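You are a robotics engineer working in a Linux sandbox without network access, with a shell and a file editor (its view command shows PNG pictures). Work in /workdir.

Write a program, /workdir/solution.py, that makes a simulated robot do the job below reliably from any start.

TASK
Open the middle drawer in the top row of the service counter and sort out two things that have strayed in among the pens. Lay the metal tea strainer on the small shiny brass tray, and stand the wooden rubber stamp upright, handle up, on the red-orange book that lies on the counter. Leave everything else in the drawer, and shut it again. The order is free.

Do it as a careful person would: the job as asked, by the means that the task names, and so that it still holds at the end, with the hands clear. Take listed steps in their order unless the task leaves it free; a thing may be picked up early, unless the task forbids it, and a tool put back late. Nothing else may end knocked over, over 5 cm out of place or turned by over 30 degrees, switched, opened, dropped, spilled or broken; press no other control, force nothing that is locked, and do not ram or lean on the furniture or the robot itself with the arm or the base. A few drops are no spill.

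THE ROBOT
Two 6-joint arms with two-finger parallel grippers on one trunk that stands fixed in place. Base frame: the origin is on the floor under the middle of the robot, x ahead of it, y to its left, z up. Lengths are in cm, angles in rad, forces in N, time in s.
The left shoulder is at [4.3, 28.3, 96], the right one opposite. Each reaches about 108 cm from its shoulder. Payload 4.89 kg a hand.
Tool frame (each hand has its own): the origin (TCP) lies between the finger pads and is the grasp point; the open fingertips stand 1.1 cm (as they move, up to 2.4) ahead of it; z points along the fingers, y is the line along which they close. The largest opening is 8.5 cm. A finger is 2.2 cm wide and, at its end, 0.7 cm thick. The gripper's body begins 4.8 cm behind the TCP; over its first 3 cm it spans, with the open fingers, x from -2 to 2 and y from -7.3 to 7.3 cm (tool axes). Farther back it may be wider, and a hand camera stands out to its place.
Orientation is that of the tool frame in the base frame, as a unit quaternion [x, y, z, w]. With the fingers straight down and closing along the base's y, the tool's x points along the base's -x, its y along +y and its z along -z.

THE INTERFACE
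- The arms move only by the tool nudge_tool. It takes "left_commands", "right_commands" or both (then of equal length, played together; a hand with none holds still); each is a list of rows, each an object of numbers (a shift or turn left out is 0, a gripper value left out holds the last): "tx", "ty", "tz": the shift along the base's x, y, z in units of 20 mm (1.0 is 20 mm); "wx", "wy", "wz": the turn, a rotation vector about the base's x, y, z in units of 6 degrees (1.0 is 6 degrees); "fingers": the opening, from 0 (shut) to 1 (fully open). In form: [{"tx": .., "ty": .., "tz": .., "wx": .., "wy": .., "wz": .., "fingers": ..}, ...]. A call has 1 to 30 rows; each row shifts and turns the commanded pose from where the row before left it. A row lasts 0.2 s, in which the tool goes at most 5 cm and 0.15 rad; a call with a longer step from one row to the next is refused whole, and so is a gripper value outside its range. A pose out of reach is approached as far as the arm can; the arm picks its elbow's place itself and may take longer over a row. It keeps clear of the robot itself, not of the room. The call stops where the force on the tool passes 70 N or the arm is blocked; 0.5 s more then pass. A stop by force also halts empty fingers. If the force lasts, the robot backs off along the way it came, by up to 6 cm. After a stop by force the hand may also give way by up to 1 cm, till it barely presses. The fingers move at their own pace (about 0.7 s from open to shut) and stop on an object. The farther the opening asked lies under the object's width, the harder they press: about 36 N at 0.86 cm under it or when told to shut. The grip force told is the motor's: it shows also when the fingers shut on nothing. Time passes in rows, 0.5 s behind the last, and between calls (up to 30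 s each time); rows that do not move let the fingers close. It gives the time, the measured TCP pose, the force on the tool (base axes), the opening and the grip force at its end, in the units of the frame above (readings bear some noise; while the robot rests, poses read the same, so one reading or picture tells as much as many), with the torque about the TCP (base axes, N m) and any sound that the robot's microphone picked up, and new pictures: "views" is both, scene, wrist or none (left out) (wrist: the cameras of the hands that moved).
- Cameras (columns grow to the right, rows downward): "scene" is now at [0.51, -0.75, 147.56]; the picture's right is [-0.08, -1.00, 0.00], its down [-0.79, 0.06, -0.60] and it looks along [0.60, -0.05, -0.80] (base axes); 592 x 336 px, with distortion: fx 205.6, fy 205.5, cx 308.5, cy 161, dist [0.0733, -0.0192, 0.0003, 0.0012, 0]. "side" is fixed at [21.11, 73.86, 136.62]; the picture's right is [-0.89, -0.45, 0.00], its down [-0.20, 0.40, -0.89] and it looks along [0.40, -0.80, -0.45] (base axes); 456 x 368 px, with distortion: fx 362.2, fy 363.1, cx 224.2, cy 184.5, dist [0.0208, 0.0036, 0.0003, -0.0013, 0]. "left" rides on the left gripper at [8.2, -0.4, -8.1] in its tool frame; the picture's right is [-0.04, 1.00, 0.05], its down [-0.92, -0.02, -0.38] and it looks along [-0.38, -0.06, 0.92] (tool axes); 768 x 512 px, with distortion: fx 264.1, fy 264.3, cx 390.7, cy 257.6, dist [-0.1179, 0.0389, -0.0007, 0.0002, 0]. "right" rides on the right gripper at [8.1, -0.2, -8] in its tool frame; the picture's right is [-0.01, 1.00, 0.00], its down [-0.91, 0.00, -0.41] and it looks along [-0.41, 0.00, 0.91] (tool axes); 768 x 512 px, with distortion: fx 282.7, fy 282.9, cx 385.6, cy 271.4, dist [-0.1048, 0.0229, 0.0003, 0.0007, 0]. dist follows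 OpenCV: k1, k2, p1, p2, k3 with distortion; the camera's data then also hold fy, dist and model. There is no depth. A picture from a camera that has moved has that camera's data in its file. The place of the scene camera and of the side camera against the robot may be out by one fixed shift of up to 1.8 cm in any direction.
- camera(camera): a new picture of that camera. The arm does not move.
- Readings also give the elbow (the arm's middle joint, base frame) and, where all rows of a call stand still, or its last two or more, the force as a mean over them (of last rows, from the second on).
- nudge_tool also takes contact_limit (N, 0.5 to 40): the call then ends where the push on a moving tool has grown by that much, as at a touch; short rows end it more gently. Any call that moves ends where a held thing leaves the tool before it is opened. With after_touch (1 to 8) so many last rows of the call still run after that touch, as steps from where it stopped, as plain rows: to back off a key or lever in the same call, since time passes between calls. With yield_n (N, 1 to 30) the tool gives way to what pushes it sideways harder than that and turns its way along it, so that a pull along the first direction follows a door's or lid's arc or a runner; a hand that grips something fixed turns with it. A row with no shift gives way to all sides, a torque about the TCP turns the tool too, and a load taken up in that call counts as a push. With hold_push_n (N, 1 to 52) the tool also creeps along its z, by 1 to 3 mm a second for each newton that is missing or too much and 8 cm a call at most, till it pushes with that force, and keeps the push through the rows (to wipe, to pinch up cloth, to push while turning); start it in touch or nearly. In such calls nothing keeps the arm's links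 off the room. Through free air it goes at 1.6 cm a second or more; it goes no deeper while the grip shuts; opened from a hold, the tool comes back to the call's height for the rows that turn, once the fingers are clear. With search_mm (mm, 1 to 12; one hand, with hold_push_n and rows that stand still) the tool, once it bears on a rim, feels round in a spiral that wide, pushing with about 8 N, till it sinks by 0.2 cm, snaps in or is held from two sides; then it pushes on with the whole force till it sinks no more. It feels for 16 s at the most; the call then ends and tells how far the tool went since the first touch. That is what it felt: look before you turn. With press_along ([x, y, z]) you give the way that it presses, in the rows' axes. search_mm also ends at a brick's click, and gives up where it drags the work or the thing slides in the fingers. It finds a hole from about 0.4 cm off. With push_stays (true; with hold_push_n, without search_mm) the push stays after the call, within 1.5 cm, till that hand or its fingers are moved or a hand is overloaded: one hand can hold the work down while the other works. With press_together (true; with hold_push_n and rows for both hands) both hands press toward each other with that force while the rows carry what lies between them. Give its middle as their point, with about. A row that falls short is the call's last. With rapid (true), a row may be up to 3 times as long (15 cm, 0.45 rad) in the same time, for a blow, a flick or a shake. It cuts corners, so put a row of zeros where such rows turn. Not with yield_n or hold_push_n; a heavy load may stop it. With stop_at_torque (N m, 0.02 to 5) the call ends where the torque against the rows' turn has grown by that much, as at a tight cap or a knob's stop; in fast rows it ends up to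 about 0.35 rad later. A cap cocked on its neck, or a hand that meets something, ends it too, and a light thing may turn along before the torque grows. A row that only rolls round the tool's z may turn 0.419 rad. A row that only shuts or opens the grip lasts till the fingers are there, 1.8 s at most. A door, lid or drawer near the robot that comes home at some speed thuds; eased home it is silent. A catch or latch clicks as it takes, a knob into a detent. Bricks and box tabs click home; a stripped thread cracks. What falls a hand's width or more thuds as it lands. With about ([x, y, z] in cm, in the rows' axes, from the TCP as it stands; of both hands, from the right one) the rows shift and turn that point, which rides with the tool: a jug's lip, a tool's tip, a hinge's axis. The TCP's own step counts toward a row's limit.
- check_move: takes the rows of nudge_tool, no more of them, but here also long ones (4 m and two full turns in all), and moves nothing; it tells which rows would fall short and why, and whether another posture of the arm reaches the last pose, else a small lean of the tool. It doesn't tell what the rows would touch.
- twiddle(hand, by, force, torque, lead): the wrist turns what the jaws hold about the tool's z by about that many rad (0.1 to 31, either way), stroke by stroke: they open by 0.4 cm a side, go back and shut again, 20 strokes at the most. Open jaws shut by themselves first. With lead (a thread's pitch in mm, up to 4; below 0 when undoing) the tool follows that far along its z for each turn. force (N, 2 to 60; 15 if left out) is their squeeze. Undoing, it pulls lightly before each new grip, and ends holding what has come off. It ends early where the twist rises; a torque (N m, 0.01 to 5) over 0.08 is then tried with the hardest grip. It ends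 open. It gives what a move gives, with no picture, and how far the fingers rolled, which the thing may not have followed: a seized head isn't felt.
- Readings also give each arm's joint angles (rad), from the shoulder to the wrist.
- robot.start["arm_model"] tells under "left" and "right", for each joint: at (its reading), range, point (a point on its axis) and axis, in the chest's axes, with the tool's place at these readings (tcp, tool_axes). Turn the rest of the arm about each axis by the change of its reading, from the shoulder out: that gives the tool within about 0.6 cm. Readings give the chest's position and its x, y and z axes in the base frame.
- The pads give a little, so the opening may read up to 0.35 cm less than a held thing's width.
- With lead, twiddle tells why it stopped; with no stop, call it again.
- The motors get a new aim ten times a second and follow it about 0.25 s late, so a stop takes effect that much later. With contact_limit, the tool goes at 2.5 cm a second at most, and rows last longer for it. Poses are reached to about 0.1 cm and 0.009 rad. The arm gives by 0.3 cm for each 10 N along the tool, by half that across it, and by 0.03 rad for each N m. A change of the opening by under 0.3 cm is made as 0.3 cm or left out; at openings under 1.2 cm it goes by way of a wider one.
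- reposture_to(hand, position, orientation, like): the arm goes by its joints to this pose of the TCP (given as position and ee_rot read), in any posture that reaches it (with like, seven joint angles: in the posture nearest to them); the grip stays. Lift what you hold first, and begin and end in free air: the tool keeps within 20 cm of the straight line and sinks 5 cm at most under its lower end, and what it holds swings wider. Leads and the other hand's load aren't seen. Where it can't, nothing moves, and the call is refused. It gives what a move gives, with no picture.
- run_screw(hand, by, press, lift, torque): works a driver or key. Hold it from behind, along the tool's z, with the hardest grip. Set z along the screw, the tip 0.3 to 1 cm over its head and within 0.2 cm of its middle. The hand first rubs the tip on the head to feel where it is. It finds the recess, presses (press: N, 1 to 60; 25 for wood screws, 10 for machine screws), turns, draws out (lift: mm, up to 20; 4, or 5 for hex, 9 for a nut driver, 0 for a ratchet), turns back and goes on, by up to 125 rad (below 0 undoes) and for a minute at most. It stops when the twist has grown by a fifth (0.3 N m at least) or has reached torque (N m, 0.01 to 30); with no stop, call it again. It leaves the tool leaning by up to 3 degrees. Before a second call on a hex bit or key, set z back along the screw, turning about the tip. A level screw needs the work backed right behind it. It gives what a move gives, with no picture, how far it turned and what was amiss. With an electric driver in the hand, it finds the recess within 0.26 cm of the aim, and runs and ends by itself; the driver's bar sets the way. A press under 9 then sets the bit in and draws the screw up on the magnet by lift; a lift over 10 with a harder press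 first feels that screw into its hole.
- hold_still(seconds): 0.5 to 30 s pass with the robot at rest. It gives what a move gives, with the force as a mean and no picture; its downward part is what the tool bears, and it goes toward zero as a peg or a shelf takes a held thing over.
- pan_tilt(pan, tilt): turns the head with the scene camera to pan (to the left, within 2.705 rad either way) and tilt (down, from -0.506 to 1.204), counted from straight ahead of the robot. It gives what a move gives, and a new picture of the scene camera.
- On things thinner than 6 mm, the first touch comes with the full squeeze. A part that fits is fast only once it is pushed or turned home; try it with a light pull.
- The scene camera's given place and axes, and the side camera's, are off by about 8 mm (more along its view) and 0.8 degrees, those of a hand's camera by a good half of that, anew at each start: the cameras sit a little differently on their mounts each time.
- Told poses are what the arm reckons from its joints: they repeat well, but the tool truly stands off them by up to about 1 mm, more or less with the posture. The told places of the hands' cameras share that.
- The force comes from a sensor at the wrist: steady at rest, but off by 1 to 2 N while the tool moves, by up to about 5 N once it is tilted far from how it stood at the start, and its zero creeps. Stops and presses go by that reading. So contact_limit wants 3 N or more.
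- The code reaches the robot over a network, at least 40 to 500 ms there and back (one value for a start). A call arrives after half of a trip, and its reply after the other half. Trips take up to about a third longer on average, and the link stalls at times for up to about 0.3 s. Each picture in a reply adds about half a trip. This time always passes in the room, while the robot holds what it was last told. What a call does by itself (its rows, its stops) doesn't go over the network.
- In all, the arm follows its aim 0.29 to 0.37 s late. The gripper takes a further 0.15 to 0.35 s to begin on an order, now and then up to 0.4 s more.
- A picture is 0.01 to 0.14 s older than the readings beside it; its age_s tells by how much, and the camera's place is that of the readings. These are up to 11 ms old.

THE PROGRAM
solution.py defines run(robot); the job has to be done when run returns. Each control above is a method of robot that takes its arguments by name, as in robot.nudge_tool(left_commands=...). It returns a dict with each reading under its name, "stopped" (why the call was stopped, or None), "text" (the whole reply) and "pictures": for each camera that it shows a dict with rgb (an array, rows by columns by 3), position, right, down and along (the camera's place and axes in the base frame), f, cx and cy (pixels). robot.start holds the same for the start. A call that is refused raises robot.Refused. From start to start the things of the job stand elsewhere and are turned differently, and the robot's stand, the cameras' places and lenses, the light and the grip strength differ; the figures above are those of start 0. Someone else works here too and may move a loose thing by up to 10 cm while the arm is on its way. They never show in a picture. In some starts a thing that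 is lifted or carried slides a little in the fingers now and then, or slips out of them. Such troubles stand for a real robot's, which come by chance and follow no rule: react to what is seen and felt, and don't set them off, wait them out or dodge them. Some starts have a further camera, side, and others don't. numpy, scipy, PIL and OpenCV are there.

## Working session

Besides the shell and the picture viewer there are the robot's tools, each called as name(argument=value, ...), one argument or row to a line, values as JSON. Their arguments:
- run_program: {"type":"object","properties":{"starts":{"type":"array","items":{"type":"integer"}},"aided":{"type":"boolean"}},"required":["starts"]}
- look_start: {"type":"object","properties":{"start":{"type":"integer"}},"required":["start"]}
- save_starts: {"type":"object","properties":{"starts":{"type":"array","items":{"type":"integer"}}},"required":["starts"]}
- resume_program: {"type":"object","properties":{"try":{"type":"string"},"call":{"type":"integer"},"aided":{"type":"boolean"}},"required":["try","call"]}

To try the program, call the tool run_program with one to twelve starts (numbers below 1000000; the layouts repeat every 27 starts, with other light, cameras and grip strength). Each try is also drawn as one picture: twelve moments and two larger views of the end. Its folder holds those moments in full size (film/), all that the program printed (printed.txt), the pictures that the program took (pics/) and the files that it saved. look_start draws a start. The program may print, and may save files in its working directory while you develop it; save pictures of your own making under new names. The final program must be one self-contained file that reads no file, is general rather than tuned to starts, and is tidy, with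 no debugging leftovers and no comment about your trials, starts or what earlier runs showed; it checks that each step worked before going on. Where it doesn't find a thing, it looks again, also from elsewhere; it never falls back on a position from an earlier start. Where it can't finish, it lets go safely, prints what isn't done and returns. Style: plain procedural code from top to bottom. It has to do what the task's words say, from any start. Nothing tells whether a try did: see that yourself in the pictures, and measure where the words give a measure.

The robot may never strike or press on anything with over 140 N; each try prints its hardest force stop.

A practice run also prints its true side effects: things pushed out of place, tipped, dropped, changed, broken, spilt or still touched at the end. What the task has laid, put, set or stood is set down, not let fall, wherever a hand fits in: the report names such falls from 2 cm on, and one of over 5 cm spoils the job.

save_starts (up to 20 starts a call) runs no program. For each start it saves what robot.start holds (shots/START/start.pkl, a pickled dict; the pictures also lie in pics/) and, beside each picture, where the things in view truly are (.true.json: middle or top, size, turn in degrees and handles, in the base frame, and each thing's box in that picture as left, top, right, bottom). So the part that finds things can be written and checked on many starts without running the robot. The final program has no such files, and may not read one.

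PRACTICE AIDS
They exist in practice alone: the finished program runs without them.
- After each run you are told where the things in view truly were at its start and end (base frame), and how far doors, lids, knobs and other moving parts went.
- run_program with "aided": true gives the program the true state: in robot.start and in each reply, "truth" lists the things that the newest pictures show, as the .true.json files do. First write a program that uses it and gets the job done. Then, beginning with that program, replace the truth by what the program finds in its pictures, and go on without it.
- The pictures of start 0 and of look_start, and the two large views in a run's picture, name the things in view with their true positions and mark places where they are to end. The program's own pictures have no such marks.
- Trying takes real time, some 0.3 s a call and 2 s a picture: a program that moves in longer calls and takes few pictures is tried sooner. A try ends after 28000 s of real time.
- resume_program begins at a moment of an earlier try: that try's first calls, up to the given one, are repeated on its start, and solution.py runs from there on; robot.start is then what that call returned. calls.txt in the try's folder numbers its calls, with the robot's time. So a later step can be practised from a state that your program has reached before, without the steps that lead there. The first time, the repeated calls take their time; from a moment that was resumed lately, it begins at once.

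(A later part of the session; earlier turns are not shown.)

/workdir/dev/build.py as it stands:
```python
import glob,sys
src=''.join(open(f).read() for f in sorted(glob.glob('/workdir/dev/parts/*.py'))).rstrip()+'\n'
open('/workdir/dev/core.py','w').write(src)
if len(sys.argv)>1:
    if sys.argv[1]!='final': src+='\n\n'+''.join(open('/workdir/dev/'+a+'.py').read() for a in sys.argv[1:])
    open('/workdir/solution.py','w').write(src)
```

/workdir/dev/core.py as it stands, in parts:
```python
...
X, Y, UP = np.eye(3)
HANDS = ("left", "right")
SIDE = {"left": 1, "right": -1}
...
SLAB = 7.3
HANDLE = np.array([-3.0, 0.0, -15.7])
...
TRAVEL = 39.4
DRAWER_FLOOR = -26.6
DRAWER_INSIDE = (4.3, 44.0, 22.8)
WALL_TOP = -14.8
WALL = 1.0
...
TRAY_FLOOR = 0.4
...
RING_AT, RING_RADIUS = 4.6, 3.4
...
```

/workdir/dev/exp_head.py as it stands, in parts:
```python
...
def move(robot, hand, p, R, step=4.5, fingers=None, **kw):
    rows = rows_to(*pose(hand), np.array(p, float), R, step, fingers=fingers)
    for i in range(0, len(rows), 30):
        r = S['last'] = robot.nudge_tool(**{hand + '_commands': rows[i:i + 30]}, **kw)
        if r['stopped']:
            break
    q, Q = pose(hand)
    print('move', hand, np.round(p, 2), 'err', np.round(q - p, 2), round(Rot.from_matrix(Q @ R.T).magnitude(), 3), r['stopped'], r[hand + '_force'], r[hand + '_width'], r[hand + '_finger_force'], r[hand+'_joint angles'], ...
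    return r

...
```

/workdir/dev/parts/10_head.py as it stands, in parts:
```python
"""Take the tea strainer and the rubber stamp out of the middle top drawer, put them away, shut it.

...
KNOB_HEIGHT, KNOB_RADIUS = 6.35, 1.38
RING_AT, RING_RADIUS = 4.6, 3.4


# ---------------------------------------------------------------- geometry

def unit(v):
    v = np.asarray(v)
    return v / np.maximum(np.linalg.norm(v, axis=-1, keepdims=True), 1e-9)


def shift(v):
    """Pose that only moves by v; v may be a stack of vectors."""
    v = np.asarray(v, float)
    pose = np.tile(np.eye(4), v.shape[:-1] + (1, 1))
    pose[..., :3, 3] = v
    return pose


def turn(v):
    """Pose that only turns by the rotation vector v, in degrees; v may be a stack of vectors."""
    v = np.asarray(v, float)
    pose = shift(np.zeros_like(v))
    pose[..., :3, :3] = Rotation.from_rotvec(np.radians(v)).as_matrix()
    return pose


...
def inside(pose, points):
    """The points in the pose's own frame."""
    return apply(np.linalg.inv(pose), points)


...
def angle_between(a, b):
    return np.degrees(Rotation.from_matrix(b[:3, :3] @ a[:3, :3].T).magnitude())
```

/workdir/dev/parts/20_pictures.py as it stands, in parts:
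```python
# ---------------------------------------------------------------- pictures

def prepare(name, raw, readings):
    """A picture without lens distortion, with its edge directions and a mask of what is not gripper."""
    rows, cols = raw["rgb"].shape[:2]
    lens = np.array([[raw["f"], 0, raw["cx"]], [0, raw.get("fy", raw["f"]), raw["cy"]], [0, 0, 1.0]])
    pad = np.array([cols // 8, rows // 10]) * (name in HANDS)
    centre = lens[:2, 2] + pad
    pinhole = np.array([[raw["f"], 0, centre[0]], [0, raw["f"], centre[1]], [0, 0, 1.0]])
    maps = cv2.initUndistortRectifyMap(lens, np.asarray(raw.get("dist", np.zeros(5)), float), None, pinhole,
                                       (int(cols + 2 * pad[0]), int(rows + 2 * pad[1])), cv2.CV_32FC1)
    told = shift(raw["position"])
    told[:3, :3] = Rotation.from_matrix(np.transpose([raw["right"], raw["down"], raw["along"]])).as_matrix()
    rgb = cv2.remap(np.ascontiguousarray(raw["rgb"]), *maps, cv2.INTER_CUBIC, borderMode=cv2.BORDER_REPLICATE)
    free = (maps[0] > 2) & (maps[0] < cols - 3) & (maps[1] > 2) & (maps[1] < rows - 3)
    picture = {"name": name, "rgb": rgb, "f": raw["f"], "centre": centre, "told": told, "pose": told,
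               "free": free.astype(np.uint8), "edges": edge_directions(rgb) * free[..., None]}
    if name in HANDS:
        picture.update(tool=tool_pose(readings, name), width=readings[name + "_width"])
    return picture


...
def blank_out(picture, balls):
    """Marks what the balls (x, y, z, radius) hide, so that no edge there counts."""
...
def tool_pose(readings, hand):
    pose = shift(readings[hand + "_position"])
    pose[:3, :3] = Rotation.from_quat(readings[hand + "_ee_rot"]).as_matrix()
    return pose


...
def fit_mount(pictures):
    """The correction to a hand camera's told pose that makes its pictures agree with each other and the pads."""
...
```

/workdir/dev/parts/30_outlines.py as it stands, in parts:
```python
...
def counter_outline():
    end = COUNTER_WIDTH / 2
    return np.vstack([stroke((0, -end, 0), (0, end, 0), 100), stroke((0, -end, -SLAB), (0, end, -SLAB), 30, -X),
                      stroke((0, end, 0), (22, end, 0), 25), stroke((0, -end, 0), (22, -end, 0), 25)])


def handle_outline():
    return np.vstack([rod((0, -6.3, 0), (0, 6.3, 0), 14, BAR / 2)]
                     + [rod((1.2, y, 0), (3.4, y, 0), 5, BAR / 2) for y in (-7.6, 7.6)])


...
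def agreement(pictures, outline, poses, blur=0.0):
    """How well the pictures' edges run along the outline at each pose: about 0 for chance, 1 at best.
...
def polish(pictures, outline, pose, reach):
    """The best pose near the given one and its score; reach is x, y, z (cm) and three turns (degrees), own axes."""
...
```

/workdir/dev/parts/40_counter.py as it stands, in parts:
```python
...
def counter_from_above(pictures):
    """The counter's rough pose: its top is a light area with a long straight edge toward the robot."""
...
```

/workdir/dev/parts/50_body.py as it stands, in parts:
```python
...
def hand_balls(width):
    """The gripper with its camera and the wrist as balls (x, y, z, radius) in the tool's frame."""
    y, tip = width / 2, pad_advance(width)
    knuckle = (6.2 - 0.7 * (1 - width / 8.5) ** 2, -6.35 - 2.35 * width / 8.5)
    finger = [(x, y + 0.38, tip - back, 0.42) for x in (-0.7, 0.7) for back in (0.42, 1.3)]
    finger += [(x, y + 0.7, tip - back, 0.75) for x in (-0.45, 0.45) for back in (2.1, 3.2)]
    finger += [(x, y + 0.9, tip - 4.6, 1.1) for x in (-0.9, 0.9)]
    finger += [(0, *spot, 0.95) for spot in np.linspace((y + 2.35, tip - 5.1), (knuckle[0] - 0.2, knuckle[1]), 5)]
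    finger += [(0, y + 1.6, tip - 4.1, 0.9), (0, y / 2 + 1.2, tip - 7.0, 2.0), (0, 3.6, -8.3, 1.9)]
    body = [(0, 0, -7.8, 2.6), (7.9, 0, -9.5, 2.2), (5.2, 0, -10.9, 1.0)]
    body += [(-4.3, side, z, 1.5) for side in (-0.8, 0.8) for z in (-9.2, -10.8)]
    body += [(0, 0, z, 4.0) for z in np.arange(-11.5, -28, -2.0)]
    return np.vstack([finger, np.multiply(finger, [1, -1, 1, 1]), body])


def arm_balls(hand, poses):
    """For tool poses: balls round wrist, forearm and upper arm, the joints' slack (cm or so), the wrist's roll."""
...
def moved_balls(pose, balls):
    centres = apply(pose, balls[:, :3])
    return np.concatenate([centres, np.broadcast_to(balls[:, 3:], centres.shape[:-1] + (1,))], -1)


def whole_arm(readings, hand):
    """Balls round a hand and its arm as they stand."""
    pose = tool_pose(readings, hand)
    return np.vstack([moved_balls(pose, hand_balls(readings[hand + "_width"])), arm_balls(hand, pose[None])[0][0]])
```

View /workdir/dev/m0.png

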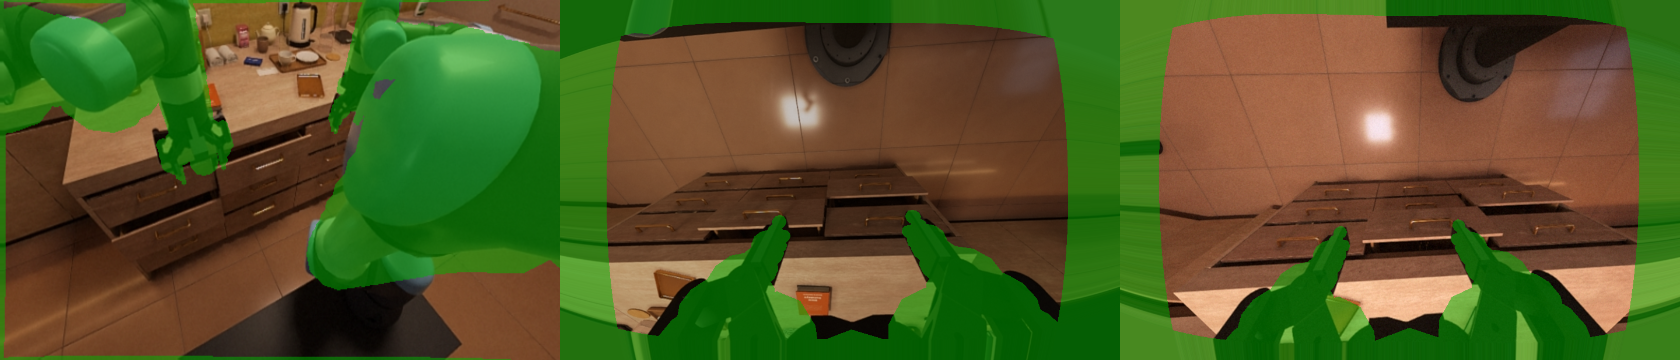

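```bash
cd /workdir; python3 - <<'E'
import re
def sub(f,a,b):
    s=open(f).read(); assert a in s,(f,a); open(f,'w').write(s.replace(a,b))
sub('dev/parts/20_pictures.py','[cols // 8, rows // 10]','[cols // 12, rows // 14]')
sub('dev/parts/50_body.py','(0, *spot, 0.95) for spot in np.linspace((y + 2.35, tip - 5.1), (knuckle[0] - 0.2, knuckle[1]), 5)]','(0, *spot, 1.1) for spot in np.linspace((y + 2.35, tip - 5.1), knuckle, 5)]')
sub('dev/parts/50_body.py','knuckle = (6.2 - 0.7','knuckle = (6.1 - 0.8')
E
cat > dev/edit.py <<'E'
import glob
def sub(a,b):
    hits=[f for f in glob.glob('/workdir/dev/parts/*.py') if a in open(f).read()]
    assert len(hits)==1,(hits,a)
    s=open(hits[0]).read(); assert s.count(a)==1,('many',a); open(hits[0],'w').write(s.replace(a,b))
def fn(name,new):
    """replace (or delete, if new is empty) a top-level function"""
    import re
    for f in glob.glob('/workdir/dev/parts/*.py'):
        s=open(f).read(); m=re.search(r'^def '+name+r'\(.*?(?=^def |^# ---|\Z)',s,re.S|re.M)
        if m:
            open(f,'w').write(s[:m.start()]+(new.strip('\n')+'\n\n\n' if new.strip() else '')+s[m.end():]); return
    raise KeyError(name)
E
cat > dev/parts/55_room.py <<'E'
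# ---------------------------------------------------------------- the room as boxes, and ways through it

def fixed_boxes():
    """The counter with room for drawers that stand ajar and for the things along its back: low and high corners."""
    return [((0, -80, -SLAB), (90, 80, 0)), ((1.5, -80, -11.3), (90, 80, -SLAB)), ((18, -220, -90), (90, 220, 0)),
            ((-13, 25.3, -90), (90, 80, -10.3)), ((-13, -80, -90), (90, -25.3, -10.3)),
            ((-13, -80, -90), (90, 80, -29)), ((43, -85, 0), (90, -28, 9)), ((43, 45, 0), (90, 85, 14)),
            ((52, -220, 0), (90, 220, 32)), ((65, -220, 0), (90, 220, 150))]


def drawer_boxes():
    front, back, half = DRAWER_INSIDE
    return [((0.7, -25.6, -29), (2.9, 25.6, -10.3)), ((2.9, -half, -29), (front, half, WALL_TOP)),
            ((-3.6, -8.4, -16.3), (0.7, 8.4, -15.1)), ((back, -half, -29), (back + WALL, half, WALL_TOP)),
            ((2.9, half, -29), (back, half + WALL, WALL_TOP)), ((2.9, -half - WALL, -29), (back, -half, WALL_TOP)),
            ((2.9, -half, -29), (back, half, DRAWER_FLOOR))]


def drawer_frame(job):
    return job["counter"] @ shift(-job["slid"] * X)


def room(job, hand, without=()):
    """What the hand has to keep clear of: groups of boxes with their frames, and the other arm's balls."""
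    groups = {"trunk": (np.eye(4), [((-16, -58, 74), (16.5, 58, 81)), ((-8, -8, 0), (8, 8, 156)),
                                    ((-3, 33, 80), (15, 51, 104)), ((-3, -51, 80), (15, -33, 104))])}
    if job["counter"] is not None:
        groups.update(counter=(job["counter"], fixed_boxes()), drawer=(drawer_frame(job), drawer_boxes()))
        groups.update({name: (pose, THING_BOXES[name]) for name, pose in job["things"].items()})
    other = whole_arm(job["now"], HANDS[hand == "left"])
    return {name: group for name, group in groups.items() if name not in without}, other[other[:, 3] > 1.8]


def box_gaps(balls, frame, boxes):
    """For each row of balls, the smallest gap to any of the boxes."""
    low, high = np.array(boxes, np.float32).transpose(1, 0, 2)
    centres = inside(frame, balls[..., :3]).astype(np.float32)
    beyond = np.maximum(np.abs(centres[..., None, :] - (low + high) / 2) - (high - low) / 2, 0)
    return (np.sqrt(np.einsum("...i,...i", beyond, beyond).min(-1)) - balls[..., 3]).min(-1)


def clearance(space, hand, poses, shape):
    """For each tool pose, the smallest gap of the arm and the tool's balls (shape); below 0 if out of reach."""
    groups, other = space
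    arm, slack, _ = arm_balls(hand, poses)
    gaps = np.minimum(slack, 0) - 1
    good = slack > 0
    if good.any():
        balls = np.concatenate([moved_balls(poses[good], shape), arm[good, :-8]], 1)
        gaps[good] = np.min([box_gaps(balls, *group) for group in groups.values()], 0)
        big = np.concatenate([balls[:, balls[0, :, 3] > 1.8], arm[good, -8:]], 1)
        apart = np.linalg.norm(big[:, :, None, :3] - other[:, :3], axis=3) - big[:, :, None, 3] - other[:, 3]
        gaps[good] = np.minimum(gaps[good], apart.min((1, 2)) - 3)
    return gaps


def leg(start, goal, long_way=False, step=2.0):
    """Poses on the straight line to the goal, turning about the vertical on the way, gently at both ends."""
    quaternion = Rotation.from_matrix(goal[:3, :3] @ start[:3, :3].T).as_quat()
    yaw = (np.degrees(2 * np.arctan2(quaternion[2], quaternion[3])) + 180) % 360 - 180
    yaw -= np.copysign(360, yaw) * long_way
    lean = np.degrees(Rotation.from_matrix((turn(-yaw * UP) @ goal)[:3, :3] @ start[:3, :3].T).as_rotvec())
    way = goal[:3, 3] - start[:3, 3]
    count = int(np.ceil(max(np.linalg.norm(way) / step, np.linalg.norm(lean + yaw * UP) / min(8, 4 * step)))) + 2
    ramp = np.minimum(np.arange(1, count + 1), 3)
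    shares = np.cumsum(np.minimum(ramp, ramp[::-1]))[:, None]
    shares = shares / shares[-1]
    poses = turn(shares * yaw * UP) @ turn(shares * lean) @ start
    poses[:, :3, 3] = start[:3, 3] + shares * way
    return poses


def ways_up(job, pose):
    """Ways from a pose to the height at which a hand passes over everything, as lists of poses."""
    counter = job["counter"]
    ways = []
    for first in (pose, pose @ shift(-10 * UP), shift(-9 * counter[:3, 0]) @ pose, shift(8 * X) @ pose):
        ways.append([pose, first, shift(max(0, counter[2, 3] + CRUISE - first[2, 3]) * UP) @ first])
    return ways


def plan_route(job, hand, start, goal, shape, space):
    """The clearance and the stops (pose, long way round) of a good route; the first roomy one is taken."""
    def rate(poses, long_at=None):
        stops = [(a, b, i == long_at) for i, (a, b) in enumerate(zip(poses, poses[1:])) if not np.allclose(a, b)]
        gap = min([clearance(space, hand, leg(*stop), shape).min() for stop in stops], default=np.inf)
        return min(gap, enough), [stop[1:] for stop in stops], poses

    def best(options):
        found = (-np.inf,)
        for option in options:
            found = max(found, rate(*option), key=lambda rated: rated[0])
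            if found[0] >= enough:
                break
        return found

    enough = min(3.0, clearance(space, hand, np.array([start, goal]), shape).min() - 0.1)
    direct = rate([start, goal])
    if direct[0] >= enough or job["counter"] is None:
        return direct[:2]
    out = best((way,) for way in ways_up(job, start))
    back = best((way[::-1],) for way in ways_up(job, goal))
    high, over = out[2][-1], back[2][0]
    crossings = [([high, over], None), ([high, over], 0)]
    for hub in ((52, 16 * SIDE[hand], high[2, 3]), (62, 25 * SIDE[hand], high[2, 3] + 6)):
        turning = [shift(hub - pose[:3, 3]) @ pose for pose in (high, over)]
        crossings += [([high, *turning, over], None), ([high, *turning, over], 1)]
    across = best(crossings)
    return max(direct[:2], (min(out[0], across[0], back[0]), out[1] + across[1] + back[1]), key=lambda r: r[0])


# ---------------------------------------------------------------- moving and looking

def where(job, hand):
    return tool_pose(job["now"], hand)


def rows_through(start, poses):
    poses = np.concatenate([start[None], poses])
    turns = Rotation.from_matrix(poses[1:, :3, :3] @ np.swapaxes(poses[:-1, :3, :3], 1, 2)).as_rotvec()
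    values = np.c_[np.diff(poses[:, :3, 3], axis=0) / 2, np.degrees(turns) / 6]
    return [dict(zip(("tx", "ty", "tz", "wx", "wy", "wz"), row)) for row in values.tolist()]


def nudge(job, hand, rows, **options):
    job["now"] = job["robot"].nudge_tool(**{hand + "_commands": rows}, **options)
    return not job["now"]["stopped"]


def follow(job, hand, poses, **options):
    """Moves through the poses, one to a row; tells whether the tool got to the last."""
    rows = rows_through(where(job, hand), poses)
    for first in range(0, len(rows), 30):
        if not nudge(job, hand, rows[first:first + 30], **options):
            return False
    end = where(job, hand)
    return np.linalg.norm(end[:3, 3] - poses[-1][:3, 3]) < 0.7 and angle_between(end, poses[-1]) < 4


def glide(job, hand, goal, step, **options):
    return follow(job, hand, leg(where(job, hand), goal, False, step), **options)


def set_opening(job, hand, width):
    """Drives the fingers to the opening and gives the one they come to."""
    nudge(job, hand, [{"fingers": float(np.clip(width / 8.5, 0, 1))}, {}, {}])
    return job["now"][hand + "_width"]


def arm_can_follow(job, hand, stops):
    """Whether the robot itself finds the route within reach and clear of its own body."""
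    start = where(job, hand)
    poses = np.concatenate([leg(a, *stop, 8.0) for a, stop in zip([start] + [s[0] for s in stops], stops)])
    poses = poses[np.unique(np.linspace(0, len(poses) - 1, 30).round().astype(int))]
    try:
        reply = job["robot"].check_move(**{hand + "_commands": rows_through(start, poses)})
    except job["robot"].Refused:
        return False
    return hand + " hand would fall short" not in reply


def travel(job, hand, goal, load=None, step=4.5):
    """Goes to the goal by a clear route, with the balls of a load; doesn't move if there is none."""
    shape = hand_balls(job["now"][hand + "_width"])
    shape = shape if load is None else np.vstack([shape, load])
    gap, stops = plan_route(job, hand, where(job, hand), goal, shape, room(job, hand))
    if gap < 0.2 or (stops and not arm_can_follow(job, hand, stops)):
        return False
    step = step if gap > 1.5 else min(step, 2.0)
    return all(follow(job, hand, leg(where(job, hand), *stop, step)) for stop in stops)


def pointing(yaw, lean, roll=0.0):
    """The tool's turn with the fingers leaning from straight down toward yaw, the camera behind them at roll 0."""
    yaw, lean, roll = (np.asarray(angle, float)[..., None] for angle in (yaw, lean, roll))
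    return turn(yaw * UP) @ turn((180 - lean) * Y) @ turn(roll * UP)


def park(job, hand):
    """Takes a hand out of the other's way."""
    goal = shift([40, 52 * SIDE[hand], 124]) @ pointing(0, 10)
    return np.linalg.norm(where(job, hand)[:3, 3] - goal[:3, 3]) < 2 or travel(job, hand, goal)


def take_over(job, hand):
    return park(job, HANDS[hand == "left"])


def take_picture(job, name):
    picture = prepare(name, job["robot"].camera(camera=name)["pictures"][name], job["now"])
    picture["pose"] = picture["told"] @ job["mounts"].get(name, np.eye(4))
    for hand in HANDS:
        blank_out(picture, whole_arm(job["now"], hand))
    return picture


def viewpoint(frame, target, distance, yaw, lean):
    """The tool pose whose camera has the target (in the frame) in the open part of its picture."""
    return frame @ shift(target) @ pointing(yaw, lean) @ shift([0.14 * distance - 8, 0, 8 - distance])


def look(job, hands, viewpoints):
    """A picture from the first of the viewpoints that one of the hands can get to, or None."""
    for goal, hand in itertools.product(viewpoints, hands):
        if arm_balls(hand, goal[None])[1][0] > 0 and take_over(job, hand):
            shape = hand_balls(job["now"][hand + "_width"])
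            if clearance(room(job, hand), hand, goal[None], shape)[0] > 2 and travel(job, hand, goal):
                return take_picture(job, hand)
    return None


def nearer_first(point):
    return HANDS if point[1] > 0 else HANDS[::-1]


E
cat > dev/parts/60_survey.py <<'E'
# ---------------------------------------------------------------- first look round

def calibrate(job, hand, pictures):
    """Fits the hand camera's mount to all its pictures so far, and corrects their poses."""
    job["album"][hand] += pictures
    job["mounts"][hand] = fit_mount(job["album"][hand])
    for picture in job["album"][hand]:
        picture["pose"] = picture["told"] @ job["mounts"][hand]


def survey(job):
    """Finds the counter roughly from above, turning head and hands to the sides if need be."""
    pictures = []
    for yaw in (0, 35, -35):
        for hand in HANDS:
            set_opening(job, hand, 8.5)
            glide(job, hand, shift([40, 40 * SIDE[hand], 130]) @ pointing(yaw, 18), 4.5)
        job["now"] = job["robot"].pan_tilt(pan=float(np.radians(yaw)), tilt=0.8)
        pictures += [take_picture(job, name) for name in ("scene",) + HANDS]
        for hand, picture in zip(HANDS, pictures[-2:]):
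            calibrate(job, hand, [picture])
        counter = polish(pictures, counter_outline(), counter_from_above(pictures), (2, 3, 0, 0, 0, 2))[0]
        front, ends = (agreement(pictures, part, counter[None], 0.8)[0] for part in np.split(counter_outline(), [130]))
        note("survey", counter, front, ends)
        if front > 0.3 and ends > 0.2:
            job["counter"] = counter
            return True
    return False


def measure_counter(job):
    """Looks at the counter's front edge from several sides with each hand, and fits the counter exactly."""
    for hand in HANDS:
        pictures = [look(job, [hand], [viewpoint(job["counter"], (x, y * SIDE[hand], 0), distance, yaw, lean)
                                       for y in (20, 35, 50, 65)])
                    for x, distance, yaw, lean in ((10, 36, -45, 14), (10, 36, 45, 14), (14, 38, 0, 0), (2, 40, 0, 36))]
        calibrate(job, hand, [p for p in pictures if p])
    pictures = job["album"]["left"] + job["album"]["right"]
    for reach in ((2, 3, 3, 0, 0, 1.5), (0.5, 0.7, 0.7, 0, 0, 0.4)):
        job["counter"], score = polish(pictures, counter_outline(), job["counter"], reach)
    note("counter", job["counter"], score)
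    return score > 0.35


E
cat > dev/parts/70_drawer.py <<'E'
# ---------------------------------------------------------------- the drawer

def find_handle(job, pictures, least, most):
    """Sets how far the drawer stands out from where the pictures show its handle; tells whether they do."""
    poses = job["counter"] @ shift(HANDLE - np.arange(least, most, 0.2)[:, None] * X)
    rough = poses[np.argmax(agreement(pictures, handle_outline(), poses, 0.15))]
    pose, score = polish(pictures, handle_outline(), rough, (0.3, 0.6, 0.3, 0, 0, 0))
    note("handle", pose, score)
    if score > 0.3:
        job["slid"] = HANDLE[0] - inside(job["counter"], pose[:3, 3])[0]
    return score > 0.3


def look_at_handle(job, hands):
    """Measures how far a nearly shut drawer stands out."""
    pictures = []
    for distance, yaw, lean in ((36, 0, 22), (28, 0, 42), (30, 30, 30), (30, -30, 30)):
        picture = look(job, hands, [viewpoint(job["counter"], HANDLE - 3 * X, distance + more, yaw, lean - less)
                                    for more in (0, 6) for less in (0, 8, 16)])
        pictures += [picture] if picture else []
        if len(pictures) > 1 and find_handle(job, pictures, -1, 20):
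            return True
    return False


def handle_hold(job, slid, roll):
    """Tool poses on the handle: leaning under the counter's edge, more upright toward the robot's trunk."""
    slid = np.asarray(slid, float)
    lean = np.interp(slid, (8, 20), (38, 18))
    return job["counter"] @ shift(HANDLE - slid[..., None] * X) @ pointing(0, lean, roll) @ shift(-0.8 * UP)


def wall_hold(job, slid, spot):
    """Tool poses on the top edge of one of the drawer's sides; spot is the depth, the side and the lean."""
    depth, side, lean = spot
    place = np.array([depth, side * (DRAWER_INSIDE[2] + WALL / 2), WALL_TOP + 0.2])
    return job["counter"] @ shift(place - np.asarray(slid, float)[..., None] * X) @ pointing(0, lean)


def handle_options(job):
    """Hands and rolls for the handle, each with how far it can have the drawer out; the farthest first."""
    slids = np.arange(0, TRAVEL + 0.1, 0.2)
    options = []
    for hand, roll in itertools.product(HANDS, (90, -90)):
        poses = handle_hold(job, slids, roll)
        space = alone(room(job, hand, ("drawer",)))
        gaps = np.minimum(*(clearance(space, hand, poses @ shift(-back * UP), hand_balls(3.2)) for back in (0, 4)))
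        blocked = np.flatnonzero(gaps < 0.6)
        options.append((slids[blocked[0]] - 0.2 if len(blocked) else TRAVEL, hand, roll))
    options.sort(key=lambda o: -o[0] - 0.1 * (o[1] == nearer_first(job["counter"][:3, 3])[0]))
    return [option for option in options if option[0] > 20]


def wall_options(job, goal):
    """Hands and spots on the drawer's sides from which it can be slid to the goal; the roomiest first."""
    options = []
    for hand, *spot in itertools.product(HANDS, (12, 16, 20), (1, -1), (0, 15)):
        poses = wall_hold(job, np.linspace(job["slid"], goal, 8), spot)
        gap = clearance(alone(room(job, hand, ("drawer",))), hand, poses, hand_balls(3.2)).min()
        options.append((min(gap, 4) + 0.01 * arm_balls(hand, poses)[1].min(), hand, spot))
    return [(hand, spot) for gap, hand, spot in sorted(options, reverse=True) if gap > 1]


def slide_drawer(job, hand, hold, how, goal):
    """Grips the drawer at hold(job, slid, how), slides it to the goal and lets go; tells whether it had hold."""
    grip = hold(job, job["slid"], how)
    if not take_over(job, hand):
        return False
    set_opening(job, hand, 3.2)
    if not travel(job, hand, grip @ shift(-4 * UP)):
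        return False
    held = glide(job, hand, grip, 0.6, contact_limit=8) and 0.5 < set_opening(job, hand, 0) < 1.7
    if held:
        start, aside = job["slid"], np.zeros(3)
        stages = np.linspace(start, max(goal, 1.0), int(abs(goal - start) / 7) + 2)[1:]
        for stage in stages:
            moved = glide(job, hand, shift(aside) @ hold(job, stage, how), 1.2)
            job["slid"] = stage - (where(job, hand) - hold(job, stage, how))[:3, 3] @ job["counter"][:3, 0]
            push = job["counter"][:3, 1:3].T @ job["now"][hand + "_force"]
            aside += job["counter"][:3, 1:3] @ (0.012 * push)
            held = job["now"][hand + "_width"] > 0.5
            if not (moved and held):
                break
        if held and goal == 0 and job["slid"] < 2:
            glide(job, hand, shift(aside) @ hold(job, -0.4, how), 0.2)
            job["slid"] = 0.0
    set_opening(job, hand, 2.8)
    glide(job, hand, where(job, hand) @ shift(-4 * UP), 1.2)
    return held


def open_drawer(job):
    """Pulls the drawer out by its handle, and by its side where the handle comes too near the robot."""
    options = handle_options(job)
    note("options", options)
    for farthest, hand, roll in (options * 2)[:4]:
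        if job["slid"] < 20 and not look_at_handle(job, [hand]):
            continue
        if job["slid"] > farthest - 1.5 or (slide_drawer(job, hand, handle_hold, roll, farthest) and job["slid"] > 24):
            break
    for hand, spot in wall_options(job, TRAVEL)[:3]:
        if 20 < job["slid"] < TRAVEL - 1.5:
            slide_drawer(job, hand, wall_hold, spot, TRAVEL)
    return job["slid"] > 24


def shut_drawer(job):
    """Eases the drawer home and checks that it is."""
    options = handle_options(job)
    for farthest, hand, roll in (options * 2)[:4]:
        for other, spot in wall_options(job, farthest - 1)[:3]:
            if job["slid"] > farthest + 0.2:
                slide_drawer(job, other, wall_hold, spot, farthest - 1)
        slide_drawer(job, hand, handle_hold, roll, 0)
        if job["slid"] < 20 and look_at_handle(job, [hand]) and job["slid"] < 0.5:
            return True
    return False


def drawer_pictures(job, hands):
    """Pictures that cover the open drawer's floor."""
    pictures = []
    for x, y, lean in ((15, 10, -4), (33, 10, 12), (33, -10, 12), (15, -10, -4)):
        picture = look(job, hands, [viewpoint(drawer_frame(job), (x, y, DRAWER_FLOOR), 32 + more, 0, lean + extra)
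                                    for more in (0, 8) for extra in (0, 10, -10, -20)])
        if picture:
            pictures.append(picture)
            hands = sorted(hands, key=lambda hand: hand != picture["name"])
    return pictures


E
cat > dev/parts/90_run.py <<'E'
def run(robot):
    job = {"robot": robot, "now": robot.start, "counter": None, "slid": 8.0, "things": {}, "mounts": {},
           "album": {hand: [] for hand in HANDS}}
    if survey(job) and measure_counter(job) and open_drawer(job):
        hand = min(HANDS, key=lambda h: where(job, h)[2, 3])
        travel(job, hand, viewpoint(drawer_frame(job), (24, 0, DRAWER_FLOOR), 38, 0, 0))
        set_opening(job, hand, 8.5)
        pictures = drawer_pictures(job, [hand])
        calibrate(job, hand, pictures)
        note("inside", job["slid"], len(pictures))
        keep("inside", job, pictures)
        note("shut", shut_drawer(job))
E
python3 - <<'E'
import sys; sys.path.insert(0,'dev')
from edit import *
sub('RING_AT, RING_RADIUS = 4.6, 3.4\n','''RING_AT, RING_RADIUS = 4.6, 3.4
THING_BOXES = {
    "book": [((-10.5, -7, 0), (10.5, 7, 2.4))],
    "tray": [((-11, -7, 0), (11, 7, TRAY_FLOOR)), ((-11, 6.6, 0), (11, 7, 1.4)), ((-11, -7, 0), (11, -6.6, 1.4)),
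             ((10.6, -7, 0), (11, 7, 1.4)), ((-11, -7, 0), (-10.6, 7, 1.4))],
    "stamp": [((-3.1, -1.5, 0), (3.1, 1.5, 2)), ((-1.3, -1.3, 2), (1.3, 1.3, 7.8))],
    "strainer": [((-9.2, -0.9, -0.2), (9.2, 0.9, 0.2)), ((1.4, -3.2, -3.1), (7.8, 3.2, 0.3))],
}

CRUISE = 21.0
''')
sub('def box_gaps(','''def alone(space):
    """The same room without the other arm, for plans in which that arm is parked first."""
    return space[0], np.array([[-500.0, 0, 0, 1]])


def box_gaps(''')
E
cat > dev/debug.py <<'E'
import pickle as _pk, time as _time, traceback as _tb
_T = {}
_STATE = {'n': 0}
_run = run
np.set_printoptions(precision=2, suppress=True, linewidth=200)


def _true_counter():
    D = _STATE.get('D0')
    if not D:
        return None
    h, c = np.array(D['handles'][0]), np.array(D['centre'])
    a = unit((c - h) * [1, 1, 0])
    C = shift(h + a * (D['now'] + 3) + 15.7 * UP)
    C[:3, :3] = np.array([a, np.cross(UP, a), UP]).T
    return C


def _fmt(v):
    if isinstance(v, np.ndarray) and v.shape == (4, 4):
        return '<%s yaw %.1f tilt %.1f>' % (v[:3, 3], np.degrees(np.arctan2(v[1, 0], v[0, 0])), np.degrees(np.arccos(np.clip(v[2, 2], -1, 1))))
    if isinstance(v, (float, np.floating)):
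        return '%.2f' % v
    if isinstance(v, (list, tuple)):
        return '(' + ' '.join(map(_fmt, v)) + ')'
    return str(v)


def note(tag, *a):
    extra = ''
    if tag in ('survey', 'counter') and _true_counter() is not None:
        extra = ' ERR ' + _fmt(np.linalg.inv(_true_counter()) @ a[0])
    if tag == 'handle' and 'middle top drawer' in _T:
        extra = ' ERR %s' % (a[0][:3, 3] - _T['middle top drawer']['handles'][0])
    for k, n in (('stamp', 'rubber stamp'), ('strainer', 'tea strainer'), ('book', 'book'), ('tray', 'brass tray')):
        if tag.split()[-1] == k and n in _T:
            extra = ' TRUE %s %s %s' % (_T[n].get('centre', _T[n].get('top')), _T[n]['yaw'], _T[n].get('tilt'))
    print('NOTE', _STATE['n'], tag, *map(_fmt, a), extra)


def keep(tag, job, pictures):
    _STATE['kept'].append((tag, {k: job[k] if k != 'things' else dict(job[k]) for k in ('counter', 'slid', 'things')}, dict(_T), dict(job['mounts']), [p['index'] for p in pictures]))


_take = take_picture


def take_picture(job, name):
    p = _take(job, name)
    p['index'] = len(_STATE['log']) - 1
    return p


class _Spy:
    def __init__(s, r):
        s.r = r; s.Refused = r.Refused
        s.start = s.take(r.start)
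        _STATE['D0'] = _T.get('middle top drawer')

    def take(s, r):
        for t in r.get('truth') or []:
            _T[t['name']] = t
        return {k: v for k, v in r.items() if k != 'truth'}

    def __getattr__(s, name):
        def call(**kw):
            try:
                r = getattr(s.r, name)(**kw)
            except s.r.Refused as e:
                _STATE['n'] += 1
                print('REFUSED', name, e)
                _STATE['log'].append((name, kw, None))
                raise
            _STATE['n'] += 1
            _STATE['log'].append((name, kw, r if name == 'camera' else {k: v for k, v in r.items() if k != 'pictures'}))
            if name == 'nudge_tool':
                h = 'left' if 'left_commands' in kw else 'right'
                odd = [l for l in r['text'].split('\n') if not l.startswith(('left_', 'right_', 'chest', 'head', 'time_s')) and 'joints allow' not in l]
                print('  call', _STATE['n'], r['time_s'], h, len(kw[h + '_commands']), r[h + '_position'], 'F', r[h + '_force'], 'w', r[h + '_width'], '|'.join(odd)[:160])
            elif name == 'check_move':
                if 'fall short' in r['text']:
                    print('  CHECK', _STATE['n'], r['text'][r['text'].find('('):][:120])
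            else:
                print('  call', _STATE['n'], name, kw)
            return s.take(r)
        return call


def run(robot):
    _STATE.update(log=[], kept=[], n=0)
    t = _time.process_time()
    try:
        _run(_Spy(robot))
    except Exception:
        print('CRASH', _tb.format_exc())
    print('cpu', round(_time.process_time() - t, 1))
    if not getattr(robot, 'offline', False):
        _pk.dump((robot.start, _STATE['log'], _STATE['kept']), open('log.pkl', 'wb'))
        print(' ' * 2500)
E
python3 dev/build.py debug; df -h /workdir | tail -1
```

```text
/dev/vda        252G  1.8G   80G   3% /
```

run_program(
  starts=[19,8],
  aided=true,
)

```text
start 19: the program ran to its end; ended at 191 s after 111 calls; force stops 0; side effects: none; picture: runs/007_start19/film.png
truly, at the start (base frame, cm): middle top drawer middle [74.0, -10.3, 62.2], slid to 4.67 (shut 0.0, open 40.0); rubber stamp middle [64.2, -13.0, 62.3], turned 37.0 degrees; book middle [89.8, 9.7, 86.2], turned -100.0 degrees; tea strainer middle [79.9, -23.0, 60.8], turned 59.0 degrees; brass tray top [78.9, -44.5, 85.4], turned 105.0 degrees; cover of slow sundays middle [89.8, 9.5, 87.5], turned to -0.0 degrees (shut 0.0, open 178.0); brass tray middle [78.9, -44.5, 85.7], turned 105.0 degrees
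truly, at the end (base frame, cm): middle top drawer middle [78.7, -10.8, 62.2], slid to 0.0 (shut 0.0, open 40.0); rubber stamp middle [68.9, -13.6, 62.3], turned 37.0 degrees; book middle [89.8, 9.7, 86.2], turned -100.0 degrees; tea strainer middle [84.7, -23.6, 60.8], turned 59.0 degrees; brass tray top [78.9, -44.5, 85.4], turned 105.0 degrees; pen middle [73.2, -8.6, 59.0], turned -7.0 degrees; pen middle [73.5, -5.2, 59.0], turned -7.0 degrees; paper slip middle [71.6, 4.1, 58.5], its own corners [[68.6, 10.9, 58.5], [67.1, -1.8, 58.5], [74.7, -2.6, 58.5], [76.1, 10.0, 58.5]], 100% lying open
truly, parts that move: middle top drawer slides from 0 (shut) to 400 (open) mm: 46.7 at the start, -0 to 264.5 on the way, 0 at the end; cover of slow sundays turns from 0 (shut) to 178 (open) degrees: -0 at the start, -0 to -0 on the way, -0 at the end; middle second drawer slides from 0 (shut) to 400 (open) mm: 0 at the start, 0 to 0 on the way, 0 at the end
ight'}
  call 73 115.8 right 6 [59.88, -18.71, 106.28] F [-0.4, 0.4, -0.7] w 8.53 
  call 74 117.6 right 4 [51.44, -17.64, 106.2] F [-0.1, -0.6, -0.6] w 8.53 
  call 75 120.2 right 8 [51.49, -17.63, 82.39] F [0.3, -0.2, 0.3] w 8.53 
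  call 76 camera {'camera': 'right'}
NOTE 76 inside 27.02 4 
  call 77 124.1 right 3 [51.48, -17.63, 82.39] F [-0.1, -0.2, 0.5] w 3.16 
  call 79 126.9 right 8 [51.41, -17.63, 106.25] F [0.0, -0.7, -0.5] w 3.16 
  call 80 130.6 right 14 [28.21, -4.93, 106.27] F [-0.2, -0.3, -0.3] w 3.16 
  call 81 133.5 right 10 [28.08, -4.89, 74.15] F [-0.1, 1.1, 0.0] w 3.16 
  call 82 136.4 right 9 [29.38, -4.98, 70.33] F [0.3, 1.3, -0.4] w 3.16 
  call 83 138.6 right 3 [29.36, -4.99, 70.32] F [0.9, 2.8, 0.1] w 1.16 
  call 84 141.1 right 8 [35.68, -5.72, 70.33] F [-3.8, 2.2, -0.7] w 1.16 
  call 85 143.6 right 8 [42.11, -6.45, 70.21] F [-3.7, 6.8, -0.4] w 1.16 
  call 86 146.1 right 8 [48.51, -7.19, 70.13] F [-3.9, 5.3, -0.7] w 1.16 
  call 87 148.6 right 8 [55.27, -7.98, 70.07] F [6.3, 2.6, -0.1] w 1.2 heard: click
  call 88 151.2 right 8 [55.36, -7.99, 70.11] F [-23.3, 1.3, -0.4] w 1.16 
  call 89 154.1 right 3 [55.36, -7.99, 70.1] F [0.1, 0.8, -0.1] w 2.81 
  call 90 156.2 right 6 [53.73, -7.67, 73.47] F [0.3, 1.6, 0.3] w 2.81 
  call 92 160.2 right 14 [45.81, -6.89, 96.66] F [0.8, 0.4, -0.7] w 2.81 
  call 93 camera {'camera': 'right'}
  call 95 162.8 right 5 [43.19, -6.67, 87.11] F [0.2, 1.3, -0.2] w 2.81 
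  call 96 camera {'camera': 'right'}
NOTE 96 handle <[55.16 -8.11 69.95] yaw -6.7 tilt 0.0> 0.54  ERR [-0.74  0.09  0.65]
  call 97 164.8 right 3 [43.18, -6.68, 87.11] F [0.2, 1.1, 0.1] w 3.2 
  call 99 168.8 right 14 [52.17, -7.67, 73.42] F [-0.1, 1.2, -0.4] w 3.2 
  call 100 171.7 right 9 [54.68, -7.94, 70.17] F [-0.2, 1.1, -0.2] w 3.2 
  call 101 173.8 right 3 [54.98, -7.97, 70.48] F [9.5, -1.8, 9.4] w 1.2 
  call 102 175.3 right 3 [54.98, -7.97, 70.48] F [11.5, 1.7, 13.3] w 1.2 
  call 103 178.1 right 9 [55.06, -7.96, 70.49] F [-27.5, 0.5, 21.1] w 1.16 
  call 104 181.3 right 3 [55.06, -7.96, 70.49] F [0.5, 0.8, -0.9] w 2.84 
  call 105 183.4 right 6 [53.52, -7.88, 72.88] F [0.6, 0.9, -0.5] w 2.84 
  call 107 187.5 right 14 [45.7, -6.87, 96.61] F [-0.2, 1.3, -0.8] w 2.84 
  call 108 camera {'camera': 'right'}
  call 110 190.2 right 5 [43.2, -6.62, 87.18] F [0.0, 1.7, -0.1] w 2.84 
  call 111 camera {'camera': 'right'}
NOTE 111 handle <[56.02 -7.54 69.18] yaw -6.7 tilt 0.0> 0.54  ERR [ 0.12  0.66 -0.12]
NOTE 111 shut True 
cpu 7.4

start 8: the program ran to its end; ended at 173 s after 105 calls; force stops 0; side effects: none; picture: runs/007_start8/film.png
truly, at the start (base frame, cm): middle top drawer middle [93.0, -42.1, 61.3], slid to 5.95 (shut 0.0, open 40.0); book middle [108.2, -22.3, 85.3], turned -96.0 degrees; brass tray top [96.2, -79.8, 84.6], turned 152.0 degrees
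truly, at the end (base frame, cm): middle top drawer middle [98.9, -42.1, 61.3], slid to 0.0 (shut 0.0, open 40.0); book middle [108.2, -22.3, 85.3], turned -96.0 degrees; brass tray top [96.2, -79.8, 84.6], turned 152.0 degrees; paper slip middle [90.2, -28.0, 57.6], its own corners [[86.4, -21.7, 57.6], [86.3, -34.4, 57.6], [93.9, -34.4, 57.6], [94.0, -21.7, 57.6]], 100% lying open
truly, parts that move: middle top drawer slides from 0 (shut) to 400 (open) mm: 59.5 at the start, -0 to 391.4 on the way, 0 at the end; middle second drawer slides from 0 (shut) to 400 (open) mm: 0 at the start, 0 to 0 on the way, 0 at the end; cover of slow sundays turns from 0 (shut) to 178 (open) degrees: -0 at the start, -0 to -0 on the way, -0 at the end
 66 102.8 right 5 [71.41, -31.83, 82.08] F [-0.6, 0.7, -0.1] w 8.48 
  call 67 camera {'camera': 'right'}
  call 69 105.1 right 7 [71.19, -51.72, 81.95] F [-0.3, 0.6, 0.1] w 8.48 
  call 70 camera {'camera': 'right'}
  call 72 107.1 right 5 [60.09, -51.67, 81.46] F [0.3, -0.3, 0.2] w 8.48 
  call 73 camera {'camera': 'right'}
NOTE 73 inside 39.49 4 
  call 74 110.5 right 3 [60.08, -51.65, 81.47] F [0.6, 0.0, -0.1] w 3.24 
  call 76 112.9 right 8 [60.06, -51.59, 105.44] F [-0.4, -0.1, -0.4] w 3.24 
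  call 77 115.6 right 10 [51.05, -18.32, 105.34] F [-0.1, 0.0, -0.1] w 3.24 
  call 78 118.3 right 10 [50.96, -18.3, 73.72] F [-0.3, 0.7, 0.6] w 3.24 
  call 79 120.9 right 9 [52.0, -18.31, 69.82] F [-0.5, 0.4, 0.6] w 3.24 
  call 80 122.6 right 3 [51.98, -18.12, 69.83] F [-0.8, 6.8, 0.5] w 1.21 
  call 81 124.5 right 6 [56.45, -18.17, 69.83] F [-0.5, 15.3, 1.6] w 1.21 
  call 82 126.4 right 6 [60.65, -18.19, 69.85] F [-1.1, 14.9, 0.7] w 1.21 
  call 83 128.5 right 3 [60.65, -18.18, 69.85] F [-0.6, 0.7, 0.0] w 2.81 
  call 84 130.4 right 6 [59.66, -18.66, 73.53] F [-0.6, 0.3, -0.4] w 2.81 
  call 85 132.1 right 3 [59.65, -18.66, 73.54] F [-0.2, 0.6, -0.2] w 3.2 
  call 87 136.6 right 18 [59.64, -18.67, 105.39] F [-0.6, 0.4, -0.4] w 3.2 
  call 88 140.5 right 16 [43.98, -41.54, 105.41] F [0.0, 1.1, -0.2] w 3.2 
  call 89 145.2 right 19 [43.99, -41.6, 73.31] F [-0.2, 0.6, 0.5] w 3.2 
  call 90 147.8 right 9 [45.24, -41.58, 69.45] F [-0.4, 0.9, 0.4] w 3.2 
  call 91 149.5 right 3 [45.23, -41.58, 69.48] F [0.1, 0.9, 0.4] w 1.15 
  call 92 151.6 right 7 [51.28, -41.62, 69.5] F [-0.7, 0.2, 2.6] w 1.15 
  call 93 153.7 right 7 [57.17, -41.68, 69.49] F [-0.4, 0.3, 2.9] w 1.21 
  call 94 155.8 right 7 [63.0, -41.72, 69.32] F [-1.6, -2.9, 1.8] w 1.15 
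  call 95 157.9 right 7 [68.88, -41.74, 69.27] F [-0.6, -2.3, -0.3] w 1.15 
  call 96 160.0 right 7 [74.84, -41.78, 69.25] F [-0.5, -1.1, -0.1] w 1.15 
  call 97 162.7 right 10 [75.57, -41.79, 69.27] F [-26.9, 2.1, -7.0] w 1.15 heard: click
  call 98 165.4 right 3 [75.56, -41.79, 69.26] F [-0.4, 1.7, -0.3] w 2.84 
  call 99 167.3 right 6 [73.91, -41.86, 72.9] F [-0.2, 1.8, -0.4] w 2.84 
  call 101 170.9 right 14 [65.62, -41.76, 95.72] F [-0.1, 0.8, -0.1] w 2.84 
  call 102 camera {'camera': 'right'}
  call 104 172.8 right 5 [63.05, -41.69, 86.29] F [-0.1, 1.5, 0.3] w 2.84 
  call 105 camera {'camera': 'right'}
NOTE 105 handle <[ 76.17 -42.49  68.3 ] yaw -0.4 tilt 0.0> 0.48  ERR [ 0.17 -0.59 -0.2 ]
NOTE 105 shut True 
cpu 6.1
```

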